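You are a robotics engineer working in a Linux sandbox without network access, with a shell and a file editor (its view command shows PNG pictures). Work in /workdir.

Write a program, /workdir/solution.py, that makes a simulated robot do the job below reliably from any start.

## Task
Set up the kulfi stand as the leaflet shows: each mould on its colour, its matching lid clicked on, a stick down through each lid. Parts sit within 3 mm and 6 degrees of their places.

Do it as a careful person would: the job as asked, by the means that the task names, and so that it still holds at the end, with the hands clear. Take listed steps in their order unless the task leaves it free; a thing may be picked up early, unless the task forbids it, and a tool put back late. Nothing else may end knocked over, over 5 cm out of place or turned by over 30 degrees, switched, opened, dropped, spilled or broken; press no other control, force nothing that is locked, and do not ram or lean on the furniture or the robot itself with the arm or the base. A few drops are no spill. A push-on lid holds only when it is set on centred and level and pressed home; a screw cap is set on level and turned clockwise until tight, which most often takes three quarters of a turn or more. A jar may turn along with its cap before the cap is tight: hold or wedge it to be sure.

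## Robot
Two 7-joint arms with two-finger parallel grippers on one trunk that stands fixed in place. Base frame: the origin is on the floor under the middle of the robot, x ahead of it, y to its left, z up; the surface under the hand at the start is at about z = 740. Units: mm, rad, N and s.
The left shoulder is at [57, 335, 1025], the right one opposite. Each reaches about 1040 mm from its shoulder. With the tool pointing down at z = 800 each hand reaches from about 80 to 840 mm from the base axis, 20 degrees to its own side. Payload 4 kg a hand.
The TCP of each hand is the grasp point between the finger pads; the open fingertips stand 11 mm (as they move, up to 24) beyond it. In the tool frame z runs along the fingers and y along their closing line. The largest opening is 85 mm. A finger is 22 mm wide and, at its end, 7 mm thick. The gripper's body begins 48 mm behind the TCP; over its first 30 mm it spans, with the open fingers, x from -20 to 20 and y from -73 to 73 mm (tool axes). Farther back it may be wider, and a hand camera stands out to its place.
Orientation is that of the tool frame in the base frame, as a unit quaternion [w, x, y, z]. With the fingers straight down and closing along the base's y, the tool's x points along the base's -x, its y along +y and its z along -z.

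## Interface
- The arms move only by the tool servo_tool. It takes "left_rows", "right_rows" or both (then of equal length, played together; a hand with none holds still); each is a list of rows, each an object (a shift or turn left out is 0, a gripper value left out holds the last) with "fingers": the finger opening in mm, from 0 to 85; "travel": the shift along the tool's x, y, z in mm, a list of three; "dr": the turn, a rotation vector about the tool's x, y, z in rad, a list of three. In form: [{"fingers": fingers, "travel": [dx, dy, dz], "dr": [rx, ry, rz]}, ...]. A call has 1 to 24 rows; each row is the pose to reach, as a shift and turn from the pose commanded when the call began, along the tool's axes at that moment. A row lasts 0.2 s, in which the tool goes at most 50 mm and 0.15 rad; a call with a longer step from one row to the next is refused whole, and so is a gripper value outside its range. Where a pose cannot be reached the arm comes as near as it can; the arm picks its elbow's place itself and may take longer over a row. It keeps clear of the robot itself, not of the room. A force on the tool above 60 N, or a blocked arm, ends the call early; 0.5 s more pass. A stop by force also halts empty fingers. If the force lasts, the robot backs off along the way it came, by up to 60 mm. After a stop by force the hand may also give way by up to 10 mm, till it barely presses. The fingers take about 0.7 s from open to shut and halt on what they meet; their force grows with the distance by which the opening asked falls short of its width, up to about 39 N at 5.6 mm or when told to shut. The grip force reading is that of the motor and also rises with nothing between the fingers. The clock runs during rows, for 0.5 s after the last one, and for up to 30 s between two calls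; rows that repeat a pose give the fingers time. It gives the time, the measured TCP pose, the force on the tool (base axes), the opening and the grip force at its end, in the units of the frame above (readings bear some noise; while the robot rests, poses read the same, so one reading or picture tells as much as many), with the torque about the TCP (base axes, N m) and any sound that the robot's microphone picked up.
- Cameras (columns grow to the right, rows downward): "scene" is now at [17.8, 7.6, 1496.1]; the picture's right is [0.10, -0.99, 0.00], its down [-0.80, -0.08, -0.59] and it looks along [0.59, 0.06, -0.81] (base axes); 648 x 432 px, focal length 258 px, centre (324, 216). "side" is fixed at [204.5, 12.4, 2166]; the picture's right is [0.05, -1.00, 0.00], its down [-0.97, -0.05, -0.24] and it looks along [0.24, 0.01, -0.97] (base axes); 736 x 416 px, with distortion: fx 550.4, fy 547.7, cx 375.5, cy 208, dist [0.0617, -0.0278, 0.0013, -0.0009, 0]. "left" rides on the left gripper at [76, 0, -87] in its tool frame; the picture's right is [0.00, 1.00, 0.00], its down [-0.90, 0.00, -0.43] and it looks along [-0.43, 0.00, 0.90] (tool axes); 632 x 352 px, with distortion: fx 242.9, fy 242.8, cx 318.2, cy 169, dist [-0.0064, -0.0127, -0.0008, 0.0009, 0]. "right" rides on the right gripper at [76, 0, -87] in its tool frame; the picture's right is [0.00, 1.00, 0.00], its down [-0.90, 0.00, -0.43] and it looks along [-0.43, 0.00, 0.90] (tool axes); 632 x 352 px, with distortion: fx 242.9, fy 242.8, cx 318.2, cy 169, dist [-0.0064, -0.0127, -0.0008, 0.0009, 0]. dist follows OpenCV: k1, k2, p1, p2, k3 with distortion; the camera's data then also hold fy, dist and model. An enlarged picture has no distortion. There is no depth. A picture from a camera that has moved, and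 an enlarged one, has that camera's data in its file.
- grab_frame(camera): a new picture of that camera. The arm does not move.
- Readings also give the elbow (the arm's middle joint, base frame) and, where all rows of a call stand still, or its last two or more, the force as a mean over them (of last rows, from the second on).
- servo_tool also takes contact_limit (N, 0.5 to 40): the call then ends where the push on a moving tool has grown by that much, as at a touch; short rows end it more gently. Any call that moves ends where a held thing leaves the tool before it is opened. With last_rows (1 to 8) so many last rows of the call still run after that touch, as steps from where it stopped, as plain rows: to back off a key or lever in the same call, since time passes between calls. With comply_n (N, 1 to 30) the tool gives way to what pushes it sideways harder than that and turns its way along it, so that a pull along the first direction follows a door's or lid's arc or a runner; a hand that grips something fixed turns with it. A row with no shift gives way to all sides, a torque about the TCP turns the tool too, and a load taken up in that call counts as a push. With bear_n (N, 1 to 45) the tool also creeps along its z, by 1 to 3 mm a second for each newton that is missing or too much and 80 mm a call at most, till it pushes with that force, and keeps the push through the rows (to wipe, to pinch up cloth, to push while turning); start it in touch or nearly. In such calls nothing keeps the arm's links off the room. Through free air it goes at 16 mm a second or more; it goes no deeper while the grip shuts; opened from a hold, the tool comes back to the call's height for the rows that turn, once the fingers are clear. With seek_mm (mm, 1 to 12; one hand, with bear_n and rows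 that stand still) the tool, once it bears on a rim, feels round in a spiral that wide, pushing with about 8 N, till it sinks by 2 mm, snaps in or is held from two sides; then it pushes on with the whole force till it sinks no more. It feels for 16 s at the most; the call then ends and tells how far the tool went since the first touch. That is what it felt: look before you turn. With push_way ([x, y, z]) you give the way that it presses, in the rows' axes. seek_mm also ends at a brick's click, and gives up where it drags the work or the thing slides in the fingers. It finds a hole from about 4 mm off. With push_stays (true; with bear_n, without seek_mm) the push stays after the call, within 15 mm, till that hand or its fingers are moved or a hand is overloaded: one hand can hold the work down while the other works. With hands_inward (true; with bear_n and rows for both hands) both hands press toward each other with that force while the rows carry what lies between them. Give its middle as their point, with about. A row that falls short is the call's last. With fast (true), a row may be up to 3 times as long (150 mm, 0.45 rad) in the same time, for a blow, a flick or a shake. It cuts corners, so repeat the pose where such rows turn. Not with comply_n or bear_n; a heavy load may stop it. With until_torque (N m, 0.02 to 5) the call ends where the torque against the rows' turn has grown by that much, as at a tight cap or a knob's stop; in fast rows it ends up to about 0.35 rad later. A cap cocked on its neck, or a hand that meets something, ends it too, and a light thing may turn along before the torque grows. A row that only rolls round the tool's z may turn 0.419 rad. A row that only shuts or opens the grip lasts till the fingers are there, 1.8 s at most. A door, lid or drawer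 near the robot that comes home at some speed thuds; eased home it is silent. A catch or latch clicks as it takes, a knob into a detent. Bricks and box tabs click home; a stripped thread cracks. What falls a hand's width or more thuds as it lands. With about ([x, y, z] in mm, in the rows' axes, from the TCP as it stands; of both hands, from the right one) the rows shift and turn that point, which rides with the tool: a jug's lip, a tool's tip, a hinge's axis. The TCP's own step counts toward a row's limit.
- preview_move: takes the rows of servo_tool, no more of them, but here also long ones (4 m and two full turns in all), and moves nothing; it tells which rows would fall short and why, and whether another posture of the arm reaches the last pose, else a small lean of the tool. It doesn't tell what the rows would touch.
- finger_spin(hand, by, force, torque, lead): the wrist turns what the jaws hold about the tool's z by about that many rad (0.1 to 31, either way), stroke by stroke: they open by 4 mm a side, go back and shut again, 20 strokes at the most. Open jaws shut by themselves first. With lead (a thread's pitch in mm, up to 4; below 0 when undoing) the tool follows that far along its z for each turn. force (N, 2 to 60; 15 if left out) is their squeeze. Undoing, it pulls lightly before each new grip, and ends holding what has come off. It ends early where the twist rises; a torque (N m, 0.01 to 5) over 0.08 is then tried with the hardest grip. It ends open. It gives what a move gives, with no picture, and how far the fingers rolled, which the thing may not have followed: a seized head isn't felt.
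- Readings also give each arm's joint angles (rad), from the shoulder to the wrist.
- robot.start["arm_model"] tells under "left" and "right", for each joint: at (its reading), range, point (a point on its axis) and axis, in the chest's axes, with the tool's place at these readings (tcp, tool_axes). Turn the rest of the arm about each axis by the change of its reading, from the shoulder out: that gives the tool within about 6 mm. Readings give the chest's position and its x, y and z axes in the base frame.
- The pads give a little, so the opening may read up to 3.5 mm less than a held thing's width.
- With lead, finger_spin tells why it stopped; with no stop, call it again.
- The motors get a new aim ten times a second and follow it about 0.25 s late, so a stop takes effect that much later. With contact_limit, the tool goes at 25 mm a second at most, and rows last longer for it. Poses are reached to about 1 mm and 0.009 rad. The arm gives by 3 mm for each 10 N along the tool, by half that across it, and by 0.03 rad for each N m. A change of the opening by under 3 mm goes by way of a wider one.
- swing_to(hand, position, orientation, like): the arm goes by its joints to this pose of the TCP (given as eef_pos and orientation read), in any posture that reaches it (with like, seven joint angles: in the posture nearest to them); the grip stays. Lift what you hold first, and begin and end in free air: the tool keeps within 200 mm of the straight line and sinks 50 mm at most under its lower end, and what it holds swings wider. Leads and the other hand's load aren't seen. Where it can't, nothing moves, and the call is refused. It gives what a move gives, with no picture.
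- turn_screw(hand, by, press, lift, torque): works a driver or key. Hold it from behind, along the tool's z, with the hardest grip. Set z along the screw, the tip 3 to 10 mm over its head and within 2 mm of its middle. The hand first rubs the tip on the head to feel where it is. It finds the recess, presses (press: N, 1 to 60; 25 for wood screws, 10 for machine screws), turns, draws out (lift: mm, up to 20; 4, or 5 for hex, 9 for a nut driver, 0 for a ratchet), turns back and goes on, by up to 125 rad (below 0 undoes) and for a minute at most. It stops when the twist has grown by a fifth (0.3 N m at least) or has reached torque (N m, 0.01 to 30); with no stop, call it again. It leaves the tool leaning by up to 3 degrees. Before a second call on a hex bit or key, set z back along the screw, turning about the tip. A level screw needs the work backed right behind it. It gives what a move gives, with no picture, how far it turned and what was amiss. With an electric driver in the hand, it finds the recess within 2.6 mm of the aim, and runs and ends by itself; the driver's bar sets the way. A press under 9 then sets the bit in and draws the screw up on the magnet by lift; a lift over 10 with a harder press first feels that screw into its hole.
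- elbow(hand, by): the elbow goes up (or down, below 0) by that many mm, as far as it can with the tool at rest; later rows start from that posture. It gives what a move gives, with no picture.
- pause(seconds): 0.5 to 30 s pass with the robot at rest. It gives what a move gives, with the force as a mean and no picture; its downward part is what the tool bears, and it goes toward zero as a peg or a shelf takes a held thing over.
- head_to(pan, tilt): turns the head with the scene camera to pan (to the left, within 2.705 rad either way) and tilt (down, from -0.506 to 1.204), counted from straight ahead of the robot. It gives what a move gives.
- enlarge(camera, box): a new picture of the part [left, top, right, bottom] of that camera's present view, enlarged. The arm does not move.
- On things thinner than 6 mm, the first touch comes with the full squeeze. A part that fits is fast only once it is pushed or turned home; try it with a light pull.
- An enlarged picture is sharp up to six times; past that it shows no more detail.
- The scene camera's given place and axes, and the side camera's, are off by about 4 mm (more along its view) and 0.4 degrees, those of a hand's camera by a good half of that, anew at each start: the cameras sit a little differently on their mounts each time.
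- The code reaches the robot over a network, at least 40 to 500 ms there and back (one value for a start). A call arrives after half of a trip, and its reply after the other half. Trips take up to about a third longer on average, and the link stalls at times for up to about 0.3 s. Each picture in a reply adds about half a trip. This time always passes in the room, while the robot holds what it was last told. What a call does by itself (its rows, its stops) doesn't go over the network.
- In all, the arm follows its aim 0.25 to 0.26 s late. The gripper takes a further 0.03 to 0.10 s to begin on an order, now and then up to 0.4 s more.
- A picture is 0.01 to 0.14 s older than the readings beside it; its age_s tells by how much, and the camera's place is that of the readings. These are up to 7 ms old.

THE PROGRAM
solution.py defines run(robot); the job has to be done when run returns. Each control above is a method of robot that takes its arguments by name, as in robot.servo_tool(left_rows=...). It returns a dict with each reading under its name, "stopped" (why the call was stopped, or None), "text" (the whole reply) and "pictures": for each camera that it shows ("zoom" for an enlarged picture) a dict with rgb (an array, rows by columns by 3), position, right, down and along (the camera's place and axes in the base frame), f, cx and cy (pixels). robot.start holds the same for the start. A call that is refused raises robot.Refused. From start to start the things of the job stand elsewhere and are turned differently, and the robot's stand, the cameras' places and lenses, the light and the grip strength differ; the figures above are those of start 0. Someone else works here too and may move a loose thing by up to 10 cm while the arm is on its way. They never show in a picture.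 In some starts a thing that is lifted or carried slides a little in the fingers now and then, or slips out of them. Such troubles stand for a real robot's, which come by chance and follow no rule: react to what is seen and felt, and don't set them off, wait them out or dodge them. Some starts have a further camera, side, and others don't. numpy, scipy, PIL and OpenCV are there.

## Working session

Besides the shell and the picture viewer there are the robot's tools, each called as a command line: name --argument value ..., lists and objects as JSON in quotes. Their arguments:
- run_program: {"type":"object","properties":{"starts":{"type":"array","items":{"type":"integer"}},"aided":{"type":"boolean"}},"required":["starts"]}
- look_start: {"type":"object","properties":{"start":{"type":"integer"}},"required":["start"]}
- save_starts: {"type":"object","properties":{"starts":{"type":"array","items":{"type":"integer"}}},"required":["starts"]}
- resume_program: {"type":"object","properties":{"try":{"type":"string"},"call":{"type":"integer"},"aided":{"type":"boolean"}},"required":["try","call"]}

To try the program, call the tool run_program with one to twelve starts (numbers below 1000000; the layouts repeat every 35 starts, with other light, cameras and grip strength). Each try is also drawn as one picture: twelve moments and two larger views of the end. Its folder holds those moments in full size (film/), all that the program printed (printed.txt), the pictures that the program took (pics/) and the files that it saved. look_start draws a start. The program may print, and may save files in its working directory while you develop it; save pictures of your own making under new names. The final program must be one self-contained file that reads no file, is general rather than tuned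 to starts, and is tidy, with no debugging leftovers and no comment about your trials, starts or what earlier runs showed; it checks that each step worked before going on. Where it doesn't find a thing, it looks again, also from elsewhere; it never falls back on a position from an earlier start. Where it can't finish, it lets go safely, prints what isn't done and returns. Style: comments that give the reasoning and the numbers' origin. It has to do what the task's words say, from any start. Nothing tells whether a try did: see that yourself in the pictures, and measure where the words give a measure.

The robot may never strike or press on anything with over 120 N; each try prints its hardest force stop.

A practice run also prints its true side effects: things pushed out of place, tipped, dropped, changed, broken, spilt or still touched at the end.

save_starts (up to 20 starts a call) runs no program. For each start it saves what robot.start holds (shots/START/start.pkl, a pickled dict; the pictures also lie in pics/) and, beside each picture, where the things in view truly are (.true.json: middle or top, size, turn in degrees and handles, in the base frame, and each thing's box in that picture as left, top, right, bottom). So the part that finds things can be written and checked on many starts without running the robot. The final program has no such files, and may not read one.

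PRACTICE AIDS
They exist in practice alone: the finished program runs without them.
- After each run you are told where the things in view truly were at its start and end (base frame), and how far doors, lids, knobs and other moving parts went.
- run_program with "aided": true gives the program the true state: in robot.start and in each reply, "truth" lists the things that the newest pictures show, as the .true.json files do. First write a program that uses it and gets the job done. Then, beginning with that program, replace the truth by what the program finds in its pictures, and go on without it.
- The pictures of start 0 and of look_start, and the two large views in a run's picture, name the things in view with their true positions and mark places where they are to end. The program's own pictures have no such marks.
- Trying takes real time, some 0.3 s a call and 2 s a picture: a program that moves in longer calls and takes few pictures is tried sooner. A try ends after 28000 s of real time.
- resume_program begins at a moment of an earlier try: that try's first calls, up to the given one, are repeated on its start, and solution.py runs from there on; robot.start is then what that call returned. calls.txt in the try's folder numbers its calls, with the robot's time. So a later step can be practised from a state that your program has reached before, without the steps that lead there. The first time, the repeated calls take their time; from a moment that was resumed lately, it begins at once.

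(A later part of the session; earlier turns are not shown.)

```bash
cd /workdir/dev; sed -n 1,330p p6_job.py
```

```text
# ---------------------------------------------------------------------------
# Moving about
# ---------------------------------------------------------------------------

CARRY_OVER = TABLE + BOARD_T + MOULD_H + 15   # clears a mould wherever someone may have put it
SIDES = (1.4, 4.8)   # rolls of the last joint from which a hand camera looks left and right


class Mover:
    def __init__(self, robot):
        self.rig, self.scene = Rig(robot), Scene()
        self.arms = list(self.rig.arms.values())
        self.held = None   # the Grip on the part that is in a hand

    def points_of(self, arm, opening=None):
        """Points of the hand and of what it holds, in the tool's frame."""
        widths = sorted(round(width) for width in (arm.width, arm.width if opening is None else opening))
        points = list(hand_points(*widths))
        if self.held and self.held.arm is arm:
            points.append(self.held.hold(bulk(self.held.part.shape)))
        return np.concatenate(points)

    def obstacles(self):
        return self.scene.relief([self.held.part] if self.held else [])

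    def clear_of_things(self, arm, pose, opening=None, gap=8):
        """The pose, raised until hand and load are above everything, and leaned into reach."""
        points, relief = self.points_of(arm, opening), self.obstacles()
        for _ in range(4):
            pose = arm.within_reach(pose)
            pose = pose.raised(max(0.0, relief.lift(pose(points), gap) + gap))
        return pose

    def travel(self, arm, goal, opening=None):
        """Up as far as things call for, across, and straight down."""
        if arm.stuck or arm.is_flipped:
            arm.take_rest_posture()
        points, relief, start = self.points_of(arm, opening), self.obstacles(), arm.aim
        far = (np.linalg.norm((goal.p - start.p)[:2]) > 100
               or np.linalg.norm(rotvec_of(start.R.T @ goal.R)) > 0.6)
        # Fast moves cut corners and lag, so long ones get more room.
        margin, gap, floor = (24, 18, CARRY_OVER) if far else (6, 3, TABLE)
        height = 0.0
        for _ in range(4):
            up, over = (arm.within_reach(end.raised(height - end.p[2])) if height > end.p[2] + 0.5 else end
                        for end in (start, goal))
            stops = arm.route(up, over) if far else [up, over]
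            for pose in [up] + [pose for leg in zip(stops, stops[1:]) for pose in arm.path(*leg, 15)]:
                short = max(relief.lift(pose(points), margin) + gap, floor - pose(points)[:, 2].min())
                if short > 0:
                    height = max(height, pose.p[2] + short + 1)
        if up is not start:
            arm.go(up)
        for stop in stops[1:]:
            arm.go(stop, fingers=opening)
        if over is not goal:
            arm.go(goal, step=30)

    def park(self, arm):
        if not arm.is_at(arm.rest):
            self.travel(arm, arm.rest)
            if abs(arm.reading("joint angles")[2]) > 1.5:   # the shoulder has flipped over its top
                arm.take_rest_posture()

    def give_way_to(self, arm):
        """Only one arm is over the table at a time."""
        for other in self.arms:
            if other is not arm:
                self.park(other)

    def face(self, arm, point, R, distance):
        """Brings the hand camera this far from a point, looking straight at it, with about these tool axes."""
        opening = None if self.held and self.held.arm is arm else 85
        ahead = self.rig.mounts[arm.name](distance * UP)
        for _ in range(3):
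            pose = arm.within_reach(Pose(point - R @ ahead, R))
            R = pose.R
        self.give_way_to(arm)
        self.travel(arm, self.clear_of_things(arm, pose, opening, 14), opening)

    def face_from(self, arm, point, roll, distance, lean=0.0):
        """As face(), with the last joint at about this roll, and the fingers leaning away from the robot."""
        outward = unit((point - arm.shoulder) * [1, 1, 0])
        R = turn(lean * np.cross(outward, UP)) @ pointing_down(np.arctan2(outward[1], outward[0]) + roll)
        self.face(arm, point, R, distance)

    def nearest_arm(self, point):
        return min(self.arms, key=lambda arm: np.linalg.norm(point - arm.shoulder))


# ---------------------------------------------------------------------------
# Looking
# ---------------------------------------------------------------------------

class Observer(Mover):
    def shoot(self, camera, around=None):
        view = self.rig.shoot(camera, around)
        for board in self.scene.boards:
            for block in board.blocks():
                view.paint(view.wooden, block, 1, 2.0)
        return view

    def overview(self):
        """The scene camera's whole picture and three enlarged parts, with the arms out of the way."""
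        for arm in self.arms:
            self.park(arm)
        views = [self.shoot("scene")]
        if views[0].camera.table is None:
            views[0].learn_table()
        return views + [self.shoot("scene", box((580,), (y - 340, y + 340), (TABLE,))) for y in (-300, 0, 300)]

    def look_from_both_sides(self, spot, distance, radius, arm=None):
        """Two close-ups of what is within the radius of a spot, some 50 degrees apart."""
        arm, views = arm or self.nearest_arm(spot), []
        roll = arm.posture(arm.aim.p, arm.aim.R)[3]
        for side in sorted(SIDES, key=lambda side: abs(side - roll)):
            self.face_from(arm, spot, side, distance)
            views.append(self.shoot(arm.name, lathe((-25, radius), (25, radius), n=12, at=spot)))
        if views[0].camera.table is None:
            views[0].learn_table()
        return views

    def survey(self, views=None):
        """Finds all that is loose and rests plainly; the scene camera is too far away to judge the rest."""
        scene = self.scene
        loose = [thing for thing in scene.things if not thing.done and not thing.clicked
                 and scene.rests_plainly(thing) and not (self.held and thing is self.held.part)]
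        for thing in scene.survey(views or self.overview(), loose):
            if thing in scene.parts and thing.pose:
                thing.lose()

    def look_for(self, thing, spot):
        """The thing's pose if it is near this spot, else None."""
        scene, radius = self.scene, 190
        spot = np.r_[np.clip(spot[:2], (330, -560), (780, 560)), TABLE + 40]   # where the hands get to
        views = self.look_from_both_sides(spot, 330, radius)
        if thing in scene.parts:
            return scene.locate_freely(thing, views, spot, radius)
        return scene.locate(thing, views, [other for other in scene.things if other.pose and other is not thing])

    def search(self, thing):
        """Looks with a hand camera: where the thing seems to be, where it went astray, and then all over."""
        scene, visited = self.scene, []
        spots = [thing.pose and thing.middle, thing.astray, scene.stand.pose and scene.stand.middle]
        sweep = [(x, y) for k, y in enumerate((-480, -160, 160, 480)) for x in (400, 700)[::(-1) ** k]]
        for spot in [np.array(spot[:2], float) for spot in spots + sweep if spot is not None]:
            if any(np.linalg.norm(spot - other) < 60 for other in visited):
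                continue
            visited.append(spot)
            pose = self.look_for(thing, spot)
            if pose and np.linalg.norm(pose(thing.shape.middle)[:2] - spot) > 130:
                pose = self.look_for(thing, pose(thing.shape.middle))   # it was only at the pictures' edge
            if pose:
                thing.pose, thing.astray = pose, None
                if thing in scene.sticks and scene.rests_plainly(thing):
                    thing.pose = scene.grounded(thing, pose)
                return
        thing.misses += 1
        raise Trouble(f"the {thing.name} is not to be seen")

    def calibrate(self, arm):
        """A camera's mounting error turns with the hand and the stand doesn't: opposite views part the two.
        Near and far views part the error's shift from its turn."""
        scene, camera, views = self.scene, self.rig.cameras[arm.name], []
        stations = [(SIDES[0], 290, 0), (SIDES[0], 165, 0), (np.pi, 280, 0.45), (SIDES[1], 165, 0), (SIDES[1], 290, 0)]
        for station in stations[::arm.side]:
            self.face_from(arm, scene.stand.pose.p, *station)
            views.append(self.shoot(arm.name, scene.stand.pose(lathe((0, 165), n=16))))
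        views[0].learn_table()
        camera.error = np.zeros(6)
        guess = scene.locate(scene.stand, views[:1], []) or scene.stand.pose
        found = scene.measure(scene.stand, guess, views, (9, 6, 4, 2, 1, 1), FLAT,
                              calibrate=(camera, (3, 3, 3, 0.006, 0.006, 0.006)))   # as the cameras are specified
        if found.support < 0.75:
            raise Trouble(f"the {arm.name} camera does not see the stand where it was")
        camera.error = found.error
        return found.pose

    def prepare(self):
        """Finds the things and learns the cameras' errors from the stand."""
        scene = self.scene
        views = self.overview()
        self.survey(views)
        for thing in [scene.stand] + scene.boards:
            if not thing.pose and not thing.misses:
                self.search(thing)
        if not scene.stand.pose:
            self.search(scene.stand)
        scene.stand.pose = first = self.calibrate(self.arms[1])
        second = self.calibrate(self.arms[0])
        scene.stand.pose = level((first.p + second.p) / 2, first.yaw + wrap(second.yaw - first.yaw) / 2)
        # The stand's place is now known better than the scene camera's own.
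        camera = self.rig.cameras["scene"]
        camera.error = scene.measure(scene.stand, scene.stand.pose, views[1:], Scene.UNCALIBRATED,
                                     (0.3, 0.3, 0.01, 1e-4, 1e-4, 0.002),
                                     calibrate=(camera, (4, 4, 6, 0.007, 0.007, 0.007))).error
        self.survey(views)

    def close_up(self, arm, points, margin=12):
        return self.shoot(arm.name, np.r_[points - margin, points + margin])

    def look_closely(self, arm, part, sure):
        """Measures a loose part, and what is near it, from the hand that is over it.

        sure: a search has just found it, which counts for more than one poor picture."""
        scene = self.scene
        wide = self.shoot(arm.name)
        found = scene.measure_closely(part, [self.close_up(arm, part.body)])
        if found.good():
            part.pose = found.pose
        elif not sure:
            part.lose()
            raise Trouble(f"the {part.name} is not where it was")
        for other in scene.moulds + scene.lids:
            if (other is not part and other.pose and scene.rests_plainly(other)
                    and np.linalg.norm(other.middle - part.middle) < 130):
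                found = scene.find_near(other, other.pose, [wide])
                if found.good():
                    other.pose = found.pose
        if part.tries <= 2 and scene.shows_stranger(wide, part.middle):
            raise Trouble(f"something new has come near the {part.name}")

    def last_look(self, arm, part, sure):
        """Just before the fingers come down: is it still there? Gives how far it is from where it was seen."""
        found = self.scene.measure(part, part.pose, [self.close_up(arm, part.body)], Scene.FINE,
                                   (2, 2, 0.3, 0.01, 0.01, 0.01))
        if found.good():
            return (found.pose(part.shape.middle) - part.middle) * [1, 1, 0]
        if found.seen >= 20 and not sure:
            part.lose()
            raise Trouble(f"the {part.name} has been moved")
        return np.zeros(3)

    def follow_load(self):
        """Notes where the held part is now, or that the fingers have shut on nothing."""
        if self.held:
            arm, part = self.held.arm, self.held.part
            part.pose = arm.pose * self.held.hold
            if arm.width < 2.4:   # a stick, less what the pads give
                part.lose()
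                self.held = None

    def measure_load(self):
        """The fingers centre a part between them; in their plane it may slide and pivot."""
        grip = self.held
        arm, part = grip.arm, grip.part
        self.follow_load()
        if not self.held:
            raise Trouble(f"the {part.name} has slipped out")
        pads = arm.pose * Pose((tip_depth(arm.width) - 8) * UP)
        guesses = [tipped(part.pose, part.pose.inverse()(pads.p), pivot * pads.R[:, 1])
                   for pivot in (0, 0.12, -0.12, 0.24, -0.24, 0.38, -0.38)]
        sweep = np.concatenate([guess(part.shape.body) for guess in guesses])
        views = [self.close_up(arm, sweep)]
        if part in self.scene.sticks:   # one camera can't tell whether its tip has slid or swung
            views.append(self.shoot("scene", sweep))
        loose_camera = (self.rig.cameras["scene"], (1.2, 1.2, 1.2, 1e-4, 1e-4, 1e-4))   # what calibration leaves
        while views:
            fits = []
            for guess in guesses:
                fits.append(self.scene.measure(part, guess, views, Scene.FROM_NEAR,
                                               (2.5, 1, 2.5 * len(views), 0.02, 0.12, 0.02), pads, loose_camera))
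                if fits[0].good() and fits[0].support > 0.85:
                    break
            found = max(fits, key=lambda f: f.support ** 2 * f.seen * (1 + f.fill))
            if found.good():
                part.pose, grip.hold = found.pose, arm.pose.inverse() * found.pose
                return
            views.pop()
        raise Trouble(f"the {part.name} does not sit in the fingers as it did")

    def measure_stand(self, views):
        """The stand's pose as these pictures have it. The calibration knows better, unless two agree that it has moved."""
        scene = self.scene
        found = scene.measure(scene.stand, scene.stand.pose, views, (6,) + Scene.FINE, (3, 3, 0.02, 1e-4, 1e-4, 0.015))
        if found.seen < 20:
            return scene.stand.pose
        if not found.good():
            raise Trouble("the stand is not where it was")
        ends = box((-SEATS[0], SEATS[0]), (0,), (0,))
        if len(views) > 1 and found.seen >= 100 and abs(found.pose(ends) - scene.stand.pose(ends)).max() > 1.5:
            scene.move_stand(found.pose)
        return found.pose

    def seat_marks(self, part):
        """Points round what shows where the part goes: the mouth that takes it, or the stripes near by."""
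        scene = self.scene
        if part in scene.lids + scene.sticks:
            return part.base.pose(circle(LID_R + 2, MOULD_H if part in scene.lids else LID_H, n=16))
        stripes = [x for x in SEATS if part is scene.holder or abs(x - part.seat.p[0]) < 70]
        return scene.stand.pose(box(np.add.outer(stripes, (-STRIPE_W, STRIPE_W)).ravel(), (-STRIPE_L, STRIPE_L), (0,)))

    def measure_seat(self, arm, part):
        """The pose that the part is to get: by the stand, or by the mouth of the part that takes it."""
        scene, base = self.scene, part.base
        view = self.close_up(arm, self.seat_marks(part))
        if part not in scene.lids + scene.sticks:
            seen = self.measure_stand([view]) * part.seat
            off = seen.p - scene.home(part).p
            # Under the holder little of the stripes shows: a small difference is mostly the picture's.
            return seen if part is scene.holder or np.linalg.norm(off) > 2.5 else seen.shifted(-2 / 3 * off)
        found = scene.measure(base, base.pose, [view], Scene.FINE, (3, 3, 0.3, 0.015, 0.015, 0.1))
        if not found.good():
            raise Trouble(f"the {base.name} is not where it was")
        base.pose, home = found.pose, scene.home(part)
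        return home.shifted((base.pose((MOULD_H if part in scene.lids else LID_H) * UP) - home.p) * [1, 1, 0])

    def check(self, part, arm=None):
        """Looks whether a part sits in its place: at a glance from the arm that let it go, in doubt from two sides."""
        scene = self.scene
        home = scene.home(part)
        top = home(part.shape.body).mean(0)
        if arm:
            self.face(arm, top, arm.aim.R, handling_of(part).sight + 25)
            view = self.close_up(arm, home(part.shape.body))
            # From above, the height of a stick's top is uncertain by some 3 mm; the last inspection sees to that.
            part.done = scene.remeasure(part, [view]) and scene.is_home(part, 5 if part in scene.sticks else WELL_MM)
        if not part.done:
            views = self.look_from_both_sides(top, 250, 150 if part is scene.holder else 110, arm)
            self.measure_stand(views)
            if not scene.remeasure(part, views) and not part.clicked:
                part.lose()
                raise Trouble(f"the {part.name} is not in its seat")
            part.done = scene.is_home(part, WELL_MM if part.tries < 3 and part not in scene.sticks else OFF_MM)

    def inspect(self):
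        """Looks over the whole set, since later steps may have upset earlier ones."""
        scene = self.scene
```

```bash
cd /workdir/dev; sed -n 330,650p p6_job.py; cat p9_dev.py
```

```text
        scene = self.scene
        views = self.look_from_both_sides(scene.stand.pose(LID_SEAT * UP), 300, 140)
        self.measure_stand(views)
        for part in scene.parts:
            if scene.remeasure(part, views):
                part.done = scene.is_home(part)
            elif part in scene.sticks:
                part.done = False
                self.check(part)


# ---------------------------------------------------------------------------
# The job
# ---------------------------------------------------------------------------

PRESS_N = 19.0      # a lid clicks at 10 to 13 N; the fingers begin to slide on it at 24 N
TRIES = 11          # for each part
# Shifts (x, y in mm, turn in rad) for further goes at a seat: one step of the arm's aim each way.
NUDGES = [(0, 0, 0), (0, 0, 0), (1, 0, 0), (-1, 0, 0), (0, 1, 0), (0, -1, 0), (0, 0, AIM_RAD), (0, 0, -AIM_RAD)]


class Job(Observer):
    # -- Picking up ----------------------------------------------------------

    def study(self, part, sure):
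        """Looks at a part from near by, and plans the grip on what is seen. Gives it, or None."""
        sight, seen_by = handling_of(part).sight, None
        for _ in range(3):
            grip = plan_grip(self.scene, self.arms, part, seen_by)
            if seen_by and (not grip or grip.arm is seen_by):
                break
            seen_by = grip.arm if grip else self.nearest_arm(part.middle)
            if grip:
                self.face(seen_by, part.middle, grip.pick.R, sight)
            else:
                self.face_from(seen_by, part.middle, np.pi, sight)
            self.look_closely(seen_by, part, sure)
        return grip

    def take(self, grip, sure):
        """Comes straight down round a part and shuts the fingers on it."""
        arm, part, handling = grip.arm, grip.part, grip.handling
        points = np.concatenate(hand_points(handling.width, handling.opening))
        above = max(10.0, self.scene.relief().lift(grip.pick(points), 8) + 6)
        self.travel(arm, arm.within_reach(grip.pick.raised(above + 8)), handling.opening)
        arm.go(grip.pick.raised(above))
        pick = grip.pick.shifted(self.last_look(arm, part, sure))
        arm.settle(pick.raised(above), np.zeros(3))
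        # A lying stick leaves the fingertips no room to spare, so they feel for what it lies on.
        feel = 3.0 if part in self.scene.sticks and abs(part.pose.axis[2]) < 0.5 else 0.0
        part.botched.append(grip.way)   # until it has proved good
        if arm.sink(pick.p[2] - feel):
            if arm.pose.p[2] > pick.p[2] + 2.5:
                part.lose()
                raise Trouble(f"the fingers met something on their way to the {part.name}")
            if not feel:
                arm.go(arm.aim.raised(2))
        grip.hold = grip.hold.shifted((pick.p - arm.pose.p) @ pick.R * [1, 0, 1])
        arm.grip(0)
        if abs(arm.width - handling.width) > min(4.5, 0.6 * handling.width):   # the pads give by up to 3.5 mm
            arm.grip(min(85, max(handling.opening, arm.width + 10)))
            arm.go(arm.aim.raised(above), step=12)
            part.lose()
            raise Trouble(f"the fingers closed badly on the {part.name}")
        self.held, part.socket, part.botched = grip, None, []
        self.follow_load()

    def drag(self, part, arm, start, stroke):
        back = drawn_back(start)
        self.give_way_to(arm)
        self.travel(arm, back, 0)
        arm.settle(back, tip_depth(0) * UP)
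        if not arm.feel(start.raised(4).p - back.p):
            arm.sink(start.p[2] - 5)
        if np.linalg.norm(arm.pose.p - start.p) < 10:
            arm.stroke(stroke)
            part.pose = part.pose.shifted(stroke)
        part.astray = part.middle
        arm.go(drawn_back(arm.aim), step=10)

    def fetch(self, part, sure):
        """Picks a part up or, if it lies too tight for that, drags it into the open."""
        grip = self.study(part, sure)
        drag = (not grip or self.scene.is_roofed(part)) and plan_drag(self.scene, self.arms, part)
        if drag:
            return self.drag(part, *drag)
        if not grip:
            part.astray = part.middle
            raise Trouble(f"there is no way to get at the {part.name}")
        self.take(grip, sure)
        grip.arm.go(grip.arm.aim.raised(rise_to_free(part, part.pose, self.obstacles())), step=10)

    # -- Setting down --------------------------------------------------------

    def tool_for(self, pose, rise, relief):
        """The tool pose that has the held part at this pose."""
        grip = self.held
        _, tool = best_tool_pose(grip.arm, grip.handling, grip.hold, pose, rise, grip.handling.release, relief,
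                                 grip.arm.aim.R, spare=False)
        if not tool:
            grip.troubles = 2
            raise Trouble(f"the {grip.part.name} cannot be set down as it is held")
        return tool

    def vantage(self, goal):
        """Where to wait beside the goal: the camera is to see the seat, and the part with little behind it."""
        grip, relief = self.held, self.obstacles()
        arm, part, handling = grip.arm, grip.part, grip.handling
        marks = self.seat_marks(part)

        def cost(pose):
            frame, load = self.rig.frame_at(arm, pose), pose * grip.hold
            frame.screen([load(part.shape.body)] + [pose(block) for block in screening_blocks(arm.width)], marks, 3)
            hidden = 1 - frame.sees(marks).mean()
            frame.screens = []
            behind = load.p + np.arange(0, 130, 10)[:, None] * unit(load.p - frame.eye)
            return 5 * hidden + (relief.under(behind, 24) - TABLE).mean() / 100 + pose.p[2] / 100

        return min((self.clear_of_things(arm, goal.raised(handling.entry + 8).shifted(shift))
                    for shift in circle(handling.aside, 0, n=12 if handling.aside else 1)), key=cost)

    def line_up(self):
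        """Measures part and seat from one place, so that the errors of arm and camera cancel.
        Gives the tool pose that has the part in its seat."""
        arm, part, rise = self.held.arm, self.held.part, self.held.handling.entry + 3
        self.give_way_to(arm)
        self.travel(arm, self.vantage(self.tool_for(self.scene.home(part), rise, relief_for(self.scene, part))))
        self.measure_load()
        return self.tool_for(self.measure_seat(arm, part), rise, relief_for(self.scene, part))

    def press_home(self, goal):
        """Draws the mould to the middle of its seat by the lid, and presses that on, about 2 N at a time,
        until one step past its click. The arm gives sideways under the load and would tip the mould,
        so the aim steers against that."""
        arm, lid, hold = self.held.arm, self.held.part, self.held.hold
        # About a third of the offset that the pictures show is their own error.
        goal = goal.shifted((self.scene.home(lid).p - goal(hold.p)) * [0.6, 0.6, 0])
        arm.settle(goal, hold.p)
        start = arm.aim
        for _ in range(14):
            clicked = lid.clicked
            drift = whole((arm.pose.p - goal.p) * [1, 1, 0], AIM_MM).clip(-1, 1)
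            stop = arm.play([arm.aim.shifted(-drift - 1.5 * UP)] * 2)
            lid.clicked = "snap" in self.rig.heard or "click" in self.rig.heard
            if stop or clicked or arm.force[2] > PRESS_N:
                break
        arm.play([start.raised(-1.5)] * 2)
        return lid.clicked

    def deliver(self):
        """Sets the held part in its seat and lets go."""
        scene, grip = self.scene, self.held
        arm, part, handling = grip.arm, grip.part, grip.handling
        for x, y, spin in NUDGES:
            goal = self.line_up()
            # What one picture leaves open about a stick's tip lies along the camera's line of sight.
            nudge = pointing_down(lean_and_heading(goal.R)[1]) @ [x * (2.5 if part in scene.sticks else 1), y, 0]
            goal = Pose(goal.p + nudge, turn(spin * UP) @ goal.R)
            above = goal.raised(handling.entry)
            self.travel(arm, above.raised(6))
            arm.go(above)
            arm.settle(above, grip.hold.p)
            self.rig.heard = ""
            arm.sink(goal.p[2] - (12 if part in scene.sticks else 3))
            if arm.pose.p[2] - goal.p[2] < handling.proud and (part not in scene.lids or self.press_home(goal)):
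                return self.let_go()
            arm.go(arm.aim.raised(above.p[2] + 4 - arm.aim.p[2]), step=8)
        grip.troubles = 2
        raise Trouble(f"the {part.name} does not go into its seat")

    def lay_aside(self):
        """Puts the held part down on the table."""
        grip = self.held
        arm, goal = grip.arm, self.tool_for(grip.wayside.raised(3), 40, self.obstacles())
        self.give_way_to(arm)
        self.travel(arm, goal.raised(40))
        arm.sink(goal.p[2] - 9)
        self.let_go()
        grip.part.astray = grip.part.middle   # it may yet roll or topple

    def let_go(self):
        arm, part, handling = self.held.arm, self.held.part, self.held.handling
        part.pose, self.held = arm.pose * self.held.hold, None
        arm.grip(handling.release)
        fingers, _ = hand_points(handling.width, handling.release)
        arm.go(arm.aim.raised(max(10.0, part.body[:, 2].max() + 6 - arm.pose(fingers)[:, 2].min())), step=12)

    def recentre(self, part):
        """Slides a part that is down in its seat to the middle of it. Gives the arm, if one had to."""
        grip = None if self.scene.is_home(part, WELL_MM) else self.study(part, True)
        if not grip:
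            return None
        self.take(grip, True)
        try:
            grip.arm.settle(grip.arm.pose.shifted(-self.scene.offset(part) * [1, 1, 0]), np.zeros(3))
        finally:
            self.let_go()
        return grip.arm

    # -- The order of things -------------------------------------------------

    def next_part(self):
        """The easiest of the parts that the leaflet's order allows; None when there is none left to try."""
        scene = self.scene
        if self.held:
            return self.held.part if self.held.part.tries < TRIES + 3 else None
        todo = next((todo for todo in ([part for part in step if not part.done] for step in scene.steps) if todo), [])

        def difficulty(part):
            if not part.pose or part.astray is not None:
                return 40 * part.misses - 20   # it could be in the way anywhere
            grip = plan_direct(scene, self.arms, part, part.pose)
            # A lying part takes a leaning hand, which has most room while the stand is still empty.
            return part.tries + (grip.cost if grip else 9) - 7 * (part.pose.tilt > np.pi / 4)

        return min((part for part in todo if part.tries < TRIES and part.misses < 2), key=difficulty, default=None)

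    def attend_to(self, part):
        """Takes a part one stage on: into the open, to the table to be gripped anew, or to its seat."""
        scene = self.scene
        if not self.held:
            sure = not part.pose or part.astray is not None
            if sure:
                self.search(part)
            if part.clicked or (part not in scene.lids and scene.is_home(part, 5) and abs(scene.offset(part)[2]) < 2.5):
                return self.check(part, None if part in scene.sticks else self.recentre(part))
            self.fetch(part, sure)
        grip = self.held
        if not grip:
            return None
        if grip.troubles >= 2:
            grip.troubles = 0
            if not plan_detour(scene, self.arms, [grip]):
                plan_detour(scene, self.arms, [grip], onward=False)
        if grip.wayside:
            return self.lay_aside()
        self.deliver()
        self.check(part, grip.arm)

    def steady(self):
        """After a trouble: lets things come to rest, and takes stock of the arms and the load."""
        self.rig.call("pause", seconds=1.0)
        for arm in self.arms:
            if not arm.is_at(arm.aim):
                arm.aim = arm.pose
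        if self.held and self.held.part.clicked:
            self.let_go()   # lifting it would pull its mould out
        self.follow_load()

    def work(self):
        """Each round begins with a fresh look at the table if the last one met with trouble."""
        for arm in self.arms:
            arm.take_rest_posture()
        self.rig.call("head_to", pan=0.0, tilt=0.9)
        prepared, inspections, troubles, troubled = False, 0, 0, False
        while troubles < (30 if prepared else 4):
            try:
                if troubled:
                    self.steady()
                    if prepared:
                        self.survey()
                    troubled = False
                if not prepared:
                    self.prepare()
                    prepared = True
                part = self.next_part()
                if part:
                    part.tries += 1
                    self.attend_to(part)
                    continue
                if self.held or self.undone() or inspections == 3:
                    return
                inspections += 1
                self.inspect()
                if not self.undone():
                    return
            except Trouble as trouble:
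                report(trouble)
                troubles, troubled = troubles + 1, True
                if self.held:
                    self.held.troubles += 1

    def undone(self):
        return [part.name for part in self.scene.parts if not part.done]

    def finish(self):
        """Puts down whatever is still held, and takes the hands away."""
        for attempt in range(5):
            try:
                self.steady()
                if self.held and attempt < 3 and plan_detour(self.scene, self.arms, [self.held], onward=False):
                    self.lay_aside()
                elif self.held:
                    self.held.arm.sink(TABLE)
                    self.let_go()
                for arm in self.arms:
                    self.park(arm)
                return
            except Trouble as trouble:
                report(trouble)


def report(trouble):
    text = str(trouble)
    print(f"{text[0].upper()}{text[1:]}.")


def run(robot):
    job = Job(robot)
    try:
        job.work()
    except Trouble as trouble:
        report(trouble)
    finally:
        job.finish()
    print(f"Not done: {', '.join(job.undone())}." if job.undone() else "The kulfi stand is set up.")


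# ======================= DEV ONLY =======================
import pickle, traceback, time
CHAOS = '@CHAOS@'
np.set_printoptions(precision=1, suppress=True, linewidth=200)
_LOG = open('log.txt', 'w'); _J = []; _SHOTS = []; _N = [0]
def _log(*a): print('[%d t%.0f]' % (_N[0], _J[0].rig.last.get('time_s', 0)), *a, file=_LOG, flush=True)
def _wrap(cls, name, after):
    f = getattr(cls, name)
    def g(self, *a, **k):
        r = f(self, *a, **k); after(self, r, *a, **k); return r
    setattr(cls, name, g)
def _true(name, p):
    T = _J[0].rig.last.get('truth') or []
    T = T.get('things', []) if isinstance(T, dict) else T
    key = 'bamboo' if 'stick' in name else name.split()[0] + (' kulfi' if 'mould' in name else ' mould lid') if ' ' in name else name
    T = [t for t in T if key in t['name']]
    return min(T, key=lambda t: np.linalg.norm(np.array(t['centre']) - p)) if T else None
def _centre(part, pose): return pose(10.5 * UP if isinstance(part.shape, Lid) else part.shape.middle)
def _err(part, pose=None):
    pose = pose or part.pose
    t = pose and _true(part.name, _centre(part, pose))
    return ' ERR %s tilt %s' % (_centre(part, pose) - t['centre'], t['tilt']) if t else ''
def _called(self, r, control, **k):
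    _N[0] += 1
    if r.get('heard') or (r.get('stopped') and 'as much as' not in r['stopped']): _log('  !!', control, r.get('stopped'), r.get('heard'), self.arms['left'].pose.p, self.arms['right'].pose.p)
_wrap(Rig, 'call', _called)
def _played(self, r, poses, *a, **k):
    if len(poses) == 2 and not k and abs(poses[0].p - poses[1].p).max() == 0 and self.force[2] > 2.5: _log('   press', self.pose.p, 'aim', self.aim.p, 'F', self.force)
    elif not r and not k and np.linalg.norm(self.pose.p - poses[-1].p) > 7: _log('   short', self.pose.p - poses[-1].p, np.degrees(rotvec_of(self.pose.R @ poses[-1].R.T)), 'rows', len(poses), 'post %.0f %.2f %.2f %.2f' % self.posture(self.pose.p, self.pose.R), self.reading('joint angles'))
_wrap(Arm, 'play', _played)
def _shot(self, v, name, around=None):
    v.n = _N[0]; v.name = name; v.fits = []; v.truth = self.last.get('truth')
    v.tool = self.arms[name].pose if name in self.arms else None
    _SHOTS.append(dict(n=v.n, name=name, hidden=cv2.imencode('.png', v.hidden)[1], fits=v.fits, table=v.camera.table, error=v.camera.error, truth=v.truth, tool=v.tool and (v.tool.p, v.tool.R), width=v.tool and self.arms[name].width,
        scene=[t.pose and (t.pose.p, t.pose.R) for t in _J[0].scene.things]))
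_wrap(Rig, 'shoot', _shot)
def _measured(self, r, thing, guess, views, *a, **k):
    for v in views: v.fits.append((thing.name, guess.p, guess.R, r.pose.p, r.pose.R, r.support, r.fill, v.camera.error.copy()))
    if views[0].name != 'scene':
        m = thing.shape.middle
        _log('    fit', views[0].n, thing.name, r.pose(m), 'd', r.pose(m) - guess(m), 'tilt %.1f sup %.2f fill %.2f n %d' % (np.degrees(r.pose.tilt), r.support, r.fill, r.seen))
_wrap(Scene, 'measure', _measured)
_wrap(Arm, 'sink', lambda self, r, z, **k: _log('  sink to %.1f at %.1f touched %s' % (z, self.pose.p[2], r), 'F', self.force))
_wrap(Arm, 'grip', lambda self, r, o: _log('  grip', o, '->', self.width, 'F', self.force))
_wrap(Arm, 'settle', lambda self, r, goal, point: _log('  settle err', self.pose(point) - goal(point), np.degrees(rotvec_of(self.pose.R @ goal.R.T))))
def _lean(h): return np.degrees(np.arctan2(-h.axis[0], -h.axis[2]))
_wrap(Job, 'press_home', lambda self, r, goal: _log('  pressed', r, self.held.arm.pose.p - goal.p, self.held.arm.force))
_wrap(Job, 'calibrate', lambda self, r, arm: _log('CALIB', arm.name, r.p, '%.2f' % np.degrees(r.yaw), self.rig.cameras[arm.name].error * [1, 1, 1, 57.3, 57.3, 57.3]))
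_wrap(Job, 'look_closely', lambda self, r, arm, part, sure: _log('  seen', part.name, part.middle, 'tilt %.0f' % np.degrees(part.pose.tilt), _err(part)))
_wrap(Job, 'search', lambda self, r, part: _log('FOUND', part.name, part.middle, 'tilt %.0f' % np.degrees(part.pose.tilt), _err(part)))
_wrap(Job, 'last_look', lambda self, r, *a: _log('  last look', r))
_wrap(Arm, 'stroke', lambda self, r, s: _log('  stroked', s, self.pose.p, 'F', self.force, self.rig.last.get('stopped')))
_wrap(Job, 'drag', lambda self, r, part, arm, start, stroke: _log('DRAGGED', part.name, arm.name, 'tip', start(25 * UP), 'axis', start.axis * 100, 'stroke', stroke))
_wrap(Job, 'fetch', lambda self, r, part, sure: self.held and _log('FETCHED', part.name, self.held.arm.name, 'lean %.0f cost %.1f' % (_lean(self.held.hold), self.held.cost), self.held.hold(self.held.handling.grip_at * UP), 'wayside %s tilt %.0f' % (self.held.wayside.p, np.degrees(self.held.wayside.tilt)) if self.held.wayside else ''))
_wrap(Job, 'measure_load', lambda self, r: _log('  in hand', self.held.hold(self.held.handling.grip_at * UP), 'lean %.1f %.1f' % (_lean(self.held.hold), np.degrees(np.arcsin(-self.held.hold.axis[1]))), _err(self.held.part)))
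_wrap(Scene, 'remeasure', lambda self, r, part, views: _log('JUDGED', len(views), part.name, r, self.offset(part), 'tilt %.1f' % np.degrees(part.pose.tilt), _err(part)))
_wrap(Scene, 'move_stand', lambda self, r, pose: _log('STAND MOVED', pose.p, '%.2f' % np.degrees(pose.yaw)))
_wrap(Scene, 'survey', lambda self, r, views, things: _log('SURVEY', views[0].n, 'missing', [t.name for t in r], [(t.name[:9], *t.middle.round().astype(int).tolist(), round(np.degrees(t.pose.tilt))) for t in things if t.pose and t not in r and t.socket is None]))
_print = print
def print(*a, **k):
    _print(*a, **k)
    if 'file' not in k: _log('PRINT', *a)
_init = Job.__init__
def _i(self, robot):
    _J.append(self); _init(self, robot)
    self.rng = np.random.default_rng(int(abs(self.arms[0].pose.p[0] * 10 + self.arms[1].pose.p[1] * 1000))); self.dropped = set()
Job.__init__ = _i
# practice drops: CHAOS = "stick:0.5,lid:0.3"
_play = Arm.play
def _chaos(self, poses, fingers=None, **k):
    J = _J[0]; g = J.held
    if g and g.arm is self and not k and not g.part.clicked:
        if g.part.name not in J.dropped:
            J.dropped.add(g.part.name)
            odds = dict(c.split(':') for c in CHAOS.split(',') if ':' in c)
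            if J.rng.random() < float(odds.get(type(g.part.shape).__name__.lower(), 0)): g.drop_in = int(J.rng.integers(3, 30))
        if getattr(g, 'drop_in', None) is not None and np.linalg.norm(poses[-1].p - self.aim.p) > 5:
            n = g.drop_in
            if n >= min(len(poses), 20): g.drop_in = max(0, n - len(poses))
            else:
                g.drop_in = None; rows = []; todo = poses[:n + 3]
                for i, pose in enumerate(todo):
                    step = self.aim.inverse() * pose
                    rows.append({"travel": step.p.tolist(), "dr": rotvec_of(step.R).tolist(), "fingers": 0.0 if i < n else min(85, g.handling.width + 14)})
                J.rig.call("servo_tool", **{f"{self.name}_rows": rows + rows[-1:] * 2}); self.aim = todo[-1]
                _log('CHAOS drop', g.part.name, self.pose.p); self.aim = self.aim.raised(0); _play(self, self.path(self.aim, self.aim.raised(35))); self.grip(0)
                return 'chaos: the held thing left the tool'
    return _play(self, poses, fingers, **k)
Arm.play = _chaos
_run = run
def run(robot):
    t0 = time.time()
    try: _run(robot)
    finally:
        _print('calls', _N[0], 'pics', len(_SHOTS), 'real %.0f cpu %.0f' % (time.time() - t0, time.process_time()))
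        pickle.dump(_SHOTS, open('fits.pkl', 'wb'))
```

```bash
cd /workdir/dev; cat p3_arm.py
```

```text
# ---------------------------------------------------------------------------
# Arms
# ---------------------------------------------------------------------------

UPPER_ARM, FOREARM, HAND = 421.0, 314.0, 309.5   # link lengths, from arm_model
REACH = 718.0        # shoulder to wrist; the last 17 mm would need a straight elbow
TRUNK_GAP = 190.0    # the arm keeps clear of the robot's neck: its least distance from the base's axis
ROLL_GAP = 0.45      # rad kept from the stop of the last joint
ROW_MM, ROW_RAD = 42.0, 0.135   # a little under the limits of one row
AIM_MM, AIM_RAD = 1.0, 0.00873  # the arm's aim comes in such steps, along and about the base's axes
SWING_OVER = 1060.0  # a held stick then clears those in the stand, though a swing may sink by 50 mm
PAD = 11.0           # half the width of a finger
TOUCH_N = 3.5        # well above the 0.5 N of noise in the force
STROKE_N = 2.5       # enough for a pad to take a part along, too little to take the stand


def whole(error, step):
    """A correction in whole steps of the aim: smaller ones would only flip its rounding to and fro."""
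    return step * np.trunc(error / step + 0.4 * np.sign(error))


class Arm:
    """One arm. Rows count from the pose last commanded, which `aim` keeps track of."""

    def __init__(self, rig, name):
        self.rig, self.name = rig, name
        self.side = 1 if name == "left" else -1
        self.shoulder = np.array([57.0, 335.0 * self.side, 1025.0])
        self.aim = self.pose
        self.missed = []     # poses that it turned out not to reach
        self.stuck = False   # it has fallen short since it last took its rest posture

    def reading(self, key):
        return self.rig.last[f"{self.name}_{key}"]

    @property
    def pose(self):
        w, x, y, z = self.reading("orientation")
        return Pose(self.reading("eef_pos"), Rotation.from_quat([x, y, z, w]).as_matrix())

    @property
    def width(self):
        return float(self.reading("width"))

    @property
    def force(self):
        return np.array(self.reading("wrist_force"), float)

    @property
    def is_flipped(self):
        """Whether the wrist is bent the other way than posture() reckons with."""
        return self.reading("joint angles")[5] < 0

    def posture(self, p, R):
        """(stretch, wrist bend, wrist swivel, roll) with the elbow up, for one pose or many.

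        The roll runs from 0 to 2 pi between the last joint's two stops."""
        z = R[..., 2]
        to_wrist = p - HAND * z - self.shoulder
        stretch = np.linalg.norm(to_wrist, axis=-1)
        d = np.clip(stretch, 150, UPPER_ARM + FOREARM - 0.1)[..., None]
        line = unit(to_wrist)
        hinge = unit(np.cross(UP, line))
        ahead = (UPPER_ARM ** 2 - FOREARM ** 2 + d ** 2) / (2 * d)
        elbow = ahead * line + np.sqrt(np.maximum(UPPER_ARM ** 2 - ahead ** 2, 0)) * np.cross(line, hinge)
        forearm = unit(d * line - elbow)
        bend = np.arccos(np.clip((forearm * z).sum(-1), -1, 1))
        pivot = unit(np.cross(forearm, z))
        swivel = np.arccos(np.clip((pivot * hinge).sum(-1), -1, 1))
        y = R[..., 1]
        roll = np.arctan2(-(np.cross(pivot, y) * z).sum(-1), (pivot * y).sum(-1)) % TAU
        return stretch, bend, swivel, roll

    def reaches(self, p, R, spare):
        """Whether poses lie inside the joint ranges and off the straight wrist; with `spare`, well so."""
        stretch, bend, swivel, roll = self.posture(p, R)
        mm, rad = (3, 0.0) if spare else (-6, -0.08)
        fine = ((stretch < REACH - mm) & (stretch > 290 + mm) & (bend > 0.35 + rad) & (bend < 1.9 - rad)
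                & (swivel < 1.7 - rad) & (abs(roll - np.pi) < np.pi - ROLL_GAP - rad))
        shoulder, span = self.shoulder[:2], (p - HAND * R[..., 2] - self.shoulder)[..., :2]
        nearest = shoulder + span * np.clip(-span @ shoulder / (span ** 2).sum(-1), 0, 1)[..., None]
        fine &= np.linalg.norm(nearest, axis=-1) > TRUNK_GAP + mm
        for pose in self.missed:
            fine &= (np.linalg.norm(p - pose.p, axis=-1) > 100) | (abs(R - pose.R).max((-1, -2)) > 0.2)
        return fine

    def within_reach(self, pose):
        """The pose, leaned outward just as far as the arm's length calls for."""
        about = unit(np.cross(pose.p - self.shoulder, UP))
        for lean in np.arange(0, 1.0, 0.02):
            leaned = Pose(pose.p, turn(about * lean) @ pose.R)
            if self.posture(leaned.p, leaned.R)[0] < REACH:
                break
        return leaned

    def play(self, poses, fingers=None, **options):
        """Runs through the poses, one a row. Gives the reason of a stop, or None."""
        for part in np.array_split(np.arange(len(poses)), -(-len(poses) // 24)):
            rows = []
            for k in part:
                step = self.aim.inverse() * poses[k]
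                rows.append({"travel": step.p.tolist(), "dr": rotvec_of(step.R).tolist()})
                if fingers is not None:
                    rows[-1]["fingers"] = float(fingers)
            stop = self.rig.call("servo_tool", **{f"{self.name}_rows": rows}, **options)["stopped"]
            if stop:
                # The aim has stayed on the path, about where the tool is.
                way = unit(poses[part[-1]].p - self.aim.p)
                self.aim = self.aim.shifted(way * np.dot(self.pose.p - self.aim.p, way))
                if not self.is_at(self.aim):
                    self.aim = self.pose
                return stop
            self.aim = poses[part[-1]]
        return None

    def is_at(self, goal):
        """Within what the rounding of the aim and of the joints explains."""
        return (np.linalg.norm(self.pose.p - goal.p) < 2 * AIM_MM
                and np.linalg.norm(rotvec_of(self.pose.R.T @ goal.R)) < 1.6 * AIM_RAD)

    def path(self, start, goal, step=ROW_MM):
        """Poses along a straight line, turning the way round that the last joint allows."""
        (lean0, heading0), (lean1, heading1) = lean_and_heading(start.R), lean_and_heading(goal.R)
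        by = wrap(heading1 - heading0)
        if abs(by) > 0.2:
            roll_by = self.posture(goal.p, goal.R)[3] - self.posture(start.p, start.R)[3]
            by += TAU * np.round((roll_by - by) / TAU)
        angle = abs(by) + np.linalg.norm(lean1 - lean0)
        n = max(1, int(np.ceil(max(np.linalg.norm(goal.p - start.p) / step, angle / ROW_RAD))))
        return [Pose(start.p + (goal.p - start.p) * t,
                     turn(lean0 + (lean1 - lean0) * t) @ pointing_down(heading0 + by * t))
                for t in np.arange(1, n + 1) / n]

    def route(self, start, goal):
        """The stops of a crossing. A wrist that passes near its straight pose flips over,
        so in that case the hand points down on the way."""
        postures = [self.posture(pose.p, pose.R) for pose in self.path(start, goal)]
        if all(bend > 0.25 and swivel < 1.9 for _, bend, swivel, _ in postures):
            return [start, goal]
        upright = [self.within_reach(Pose(end.p, pointing_down(lean_and_heading(end.R)[1]))) for end in (start, goal)]
        return [start, *upright, goal]

    def go(self, goal, step=ROW_MM, fingers=None):
        """A move through free air. The last pose is repeated so that the arm comes to rest."""
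        for _ in range(3):
            stop = self.play(self.path(self.aim, goal, step) + [goal], fingers)
            if stop:
                raise Trouble(f"the {self.name} arm was stopped: {stop}")
            if self.is_at(goal):
                return
            self.aim = self.pose
        if np.linalg.norm(self.pose.p - goal.p) > 5 or angle_between(self.pose.axis, goal.axis) > 0.04:
            self.stuck = True
            self.missed += [] if self.is_flipped else [goal]
            raise Trouble(f"the {self.name} arm does not get to {goal.p.round()}")

    def settle(self, goal, point):
        """Brings a point (tool frame) as near to its place in the goal as the rounded aim allows."""
        for _ in range(3):
            here = self.pose
            spin = whole(rotvec_of(goal.R @ here.R.T), AIM_RAD)
            shift = whole((goal(point) - here(point) - np.cross(spin, here.R @ point)) * [1, 1, 0], AIM_MM)
            if not spin.any() and not shift.any():
                return
            if self.play([Pose(self.aim.p + shift, turn(spin) @ self.aim.R)] * 2):
                raise Trouble(f"the {self.name} arm was stopped while lining up")

    def feel(self, shift):
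        """Moves in a straight line, or until it feels a touch. Tells whether it did."""
        stop = self.play(self.path(self.aim, self.aim.shifted(shift), 4), contact_limit=TOUCH_N)
        if stop and "as much as was asked" not in stop:
            raise Trouble(f"the {self.name} arm was stopped: {stop}")
        return bool(stop)

    def sink(self, z):
        """Feels its way straight down to height z."""
        drop = self.pose.p[2] - z
        return drop >= 0.5 and self.feel(-drop * UP)

    def stroke(self, shift):
        """Moves sideways while it bears down lightly, so that it follows what is under it."""
        self.play(self.path(self.aim, self.aim.shifted(shift), 6), bear_n=STROKE_N, push_way=(-UP @ self.aim.R).tolist())
        self.aim = self.pose

    def grip(self, opening):
        """Sets the fingers and waits for them (0.7 s, and up to 0.5 s before they begin)."""
        self.rig.call("servo_tool", **{f"{self.name}_rows": [{"fingers": float(opening)}] * 4})

    @property
    def rest(self):
        """Out to the side: clear of the other arm and of the scene camera's view of the work."""
        return Pose([330, 560 * self.side, SWING_OVER], pointing_down(2.2 * self.side))

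    def take_rest_posture(self):
        """Brings the joints into the elbow-up posture that posture() reckons with.
        The swing begins high up, as the hand may stray far from the straight line."""
        self.aim = self.pose
        if self.aim.p[2] < SWING_OVER:
            self.play(self.path(self.aim, self.within_reach(self.aim.raised(SWING_OVER - self.aim.p[2])), 30))
        x, y, z, w = Rotation.from_matrix(self.rest.R).as_quat()
        self.rig.call("swing_to", hand=self.name, position=self.rest.p.tolist(), orientation=[w, x, y, z],
                      like=[-0.69, 0.1, 0.0, 1.7, 0.0, 1.35, 1.63])
        self.aim, self.stuck = self.rest if self.is_at(self.rest) else self.pose, False


def tip_depth(width):
    """How far the fingertips stand beyond the TCP: they swing on links 57 mm long."""
    return np.sqrt(57.1 ** 2 - (width / 2 - 5) ** 2) - 32.1


def finger_blocks(width):
    tip, y = tip_depth(width), width / 2
    return [np.concatenate([box((-PAD, PAD), (side * y, side * (y + thick)), (tip - back,))
                            for back, thick in ((0, 7.5), (14, 9), (37, 17))]) for side in (1, -1)]


def link_blocks(width):
    tip, y = tip_depth(width), width / 2
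    return [np.r_[box((-20, 20), (side * y, side * (y + 24)), (tip - 37,)),
                  box((-20, 20), (side * (y + 31),), (tip - 50,)),
                  box((-20, 20), (side * min(5, y), side * max(64, y + 31)), (-78,))] for side in (1, -1)]


PALM = box((-22, 22), (-35, 35), (-62, -80))
WRIST_BLOCKS = [lathe((-78, 42), (-90, 50), (-HAND - 50, 55), n=12),
                box((20, 100), (-22, 22), (-72, -125)),     # the hand camera on its bracket
                box((0, 85), (-50, 50), (-140, -200))]      # the housing above it


def screening_blocks(width):
    """What of the hand its own camera sees. A narrow gap between the fingers is too dark to show colour."""
    fingers = finger_blocks(width)
    return ([np.concatenate(fingers)] if width < 12 else fingers) + link_blocks(width) + [PALM]


class Rig:
    """The robot: its latest readings, its arms and its cameras."""

    def __init__(self, robot):
        self.robot, self.last, self.heard = robot, dict(robot.start), ""
        self.arms = {name: Arm(self, name) for name in ("left", "right")}
        self.cameras = {name: Camera() for name in ("scene", "left", "right")}
        self.frames = {name: View(robot.start["pictures"][name], self.cameras[name]) for name in self.cameras}
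        self.mounts = {name: arm.pose.inverse() * self.frames[name].given for name, arm in self.arms.items()}

    def call(self, control, **arguments):
        try:
            reply = getattr(self.robot, control)(**arguments)
        except self.robot.Refused as refusal:
            raise Trouble(f"{control} was refused: {refusal}") from None
        self.last.update(reply)
        self.heard += str(reply.get("heard", ""))
        return reply

    def frame_at(self, arm, pose):
        """The hand camera's view, for its geometry alone, with the tool at this pose."""
        self.frames[arm.name].given = pose * self.mounts[arm.name]
        return self.frames[arm.name]

    def shoot(self, name, around=None):
        """A new picture: the whole one, or enlarged to what the points `around` take up."""
        arm = self.arms.get(name)
        frame = self.frame_at(arm, arm.pose) if arm else self.frames[name]
        if around is None:
            picture = self.call("grab_frame", camera=name)["pictures"][name]
            self.frames[name] = View(picture, self.cameras[name])
        else:
            uv = frame.project(around)
            half = frame.size / 2 * np.clip((np.ptp(uv, axis=0) / frame.size).max() * 1.1, 1 / 6, 0.99)
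            middle = np.clip((uv.min(0) + uv.max(0)) / 2, half, frame.size - half)
            edges = [int(v) for v in np.r_[middle - half, middle + half]]
            picture = self.call("enlarge", camera=name, box=edges)["pictures"]["zoom"]
        view = View(picture, self.cameras[name])
        for hand in [arm] if arm else self.arms.values():
            for block in screening_blocks(hand.width) + ([] if arm else WRIST_BLOCKS):
                view.paint(view.hidden, hand.pose(block), 1, 1.0)
        return view
```

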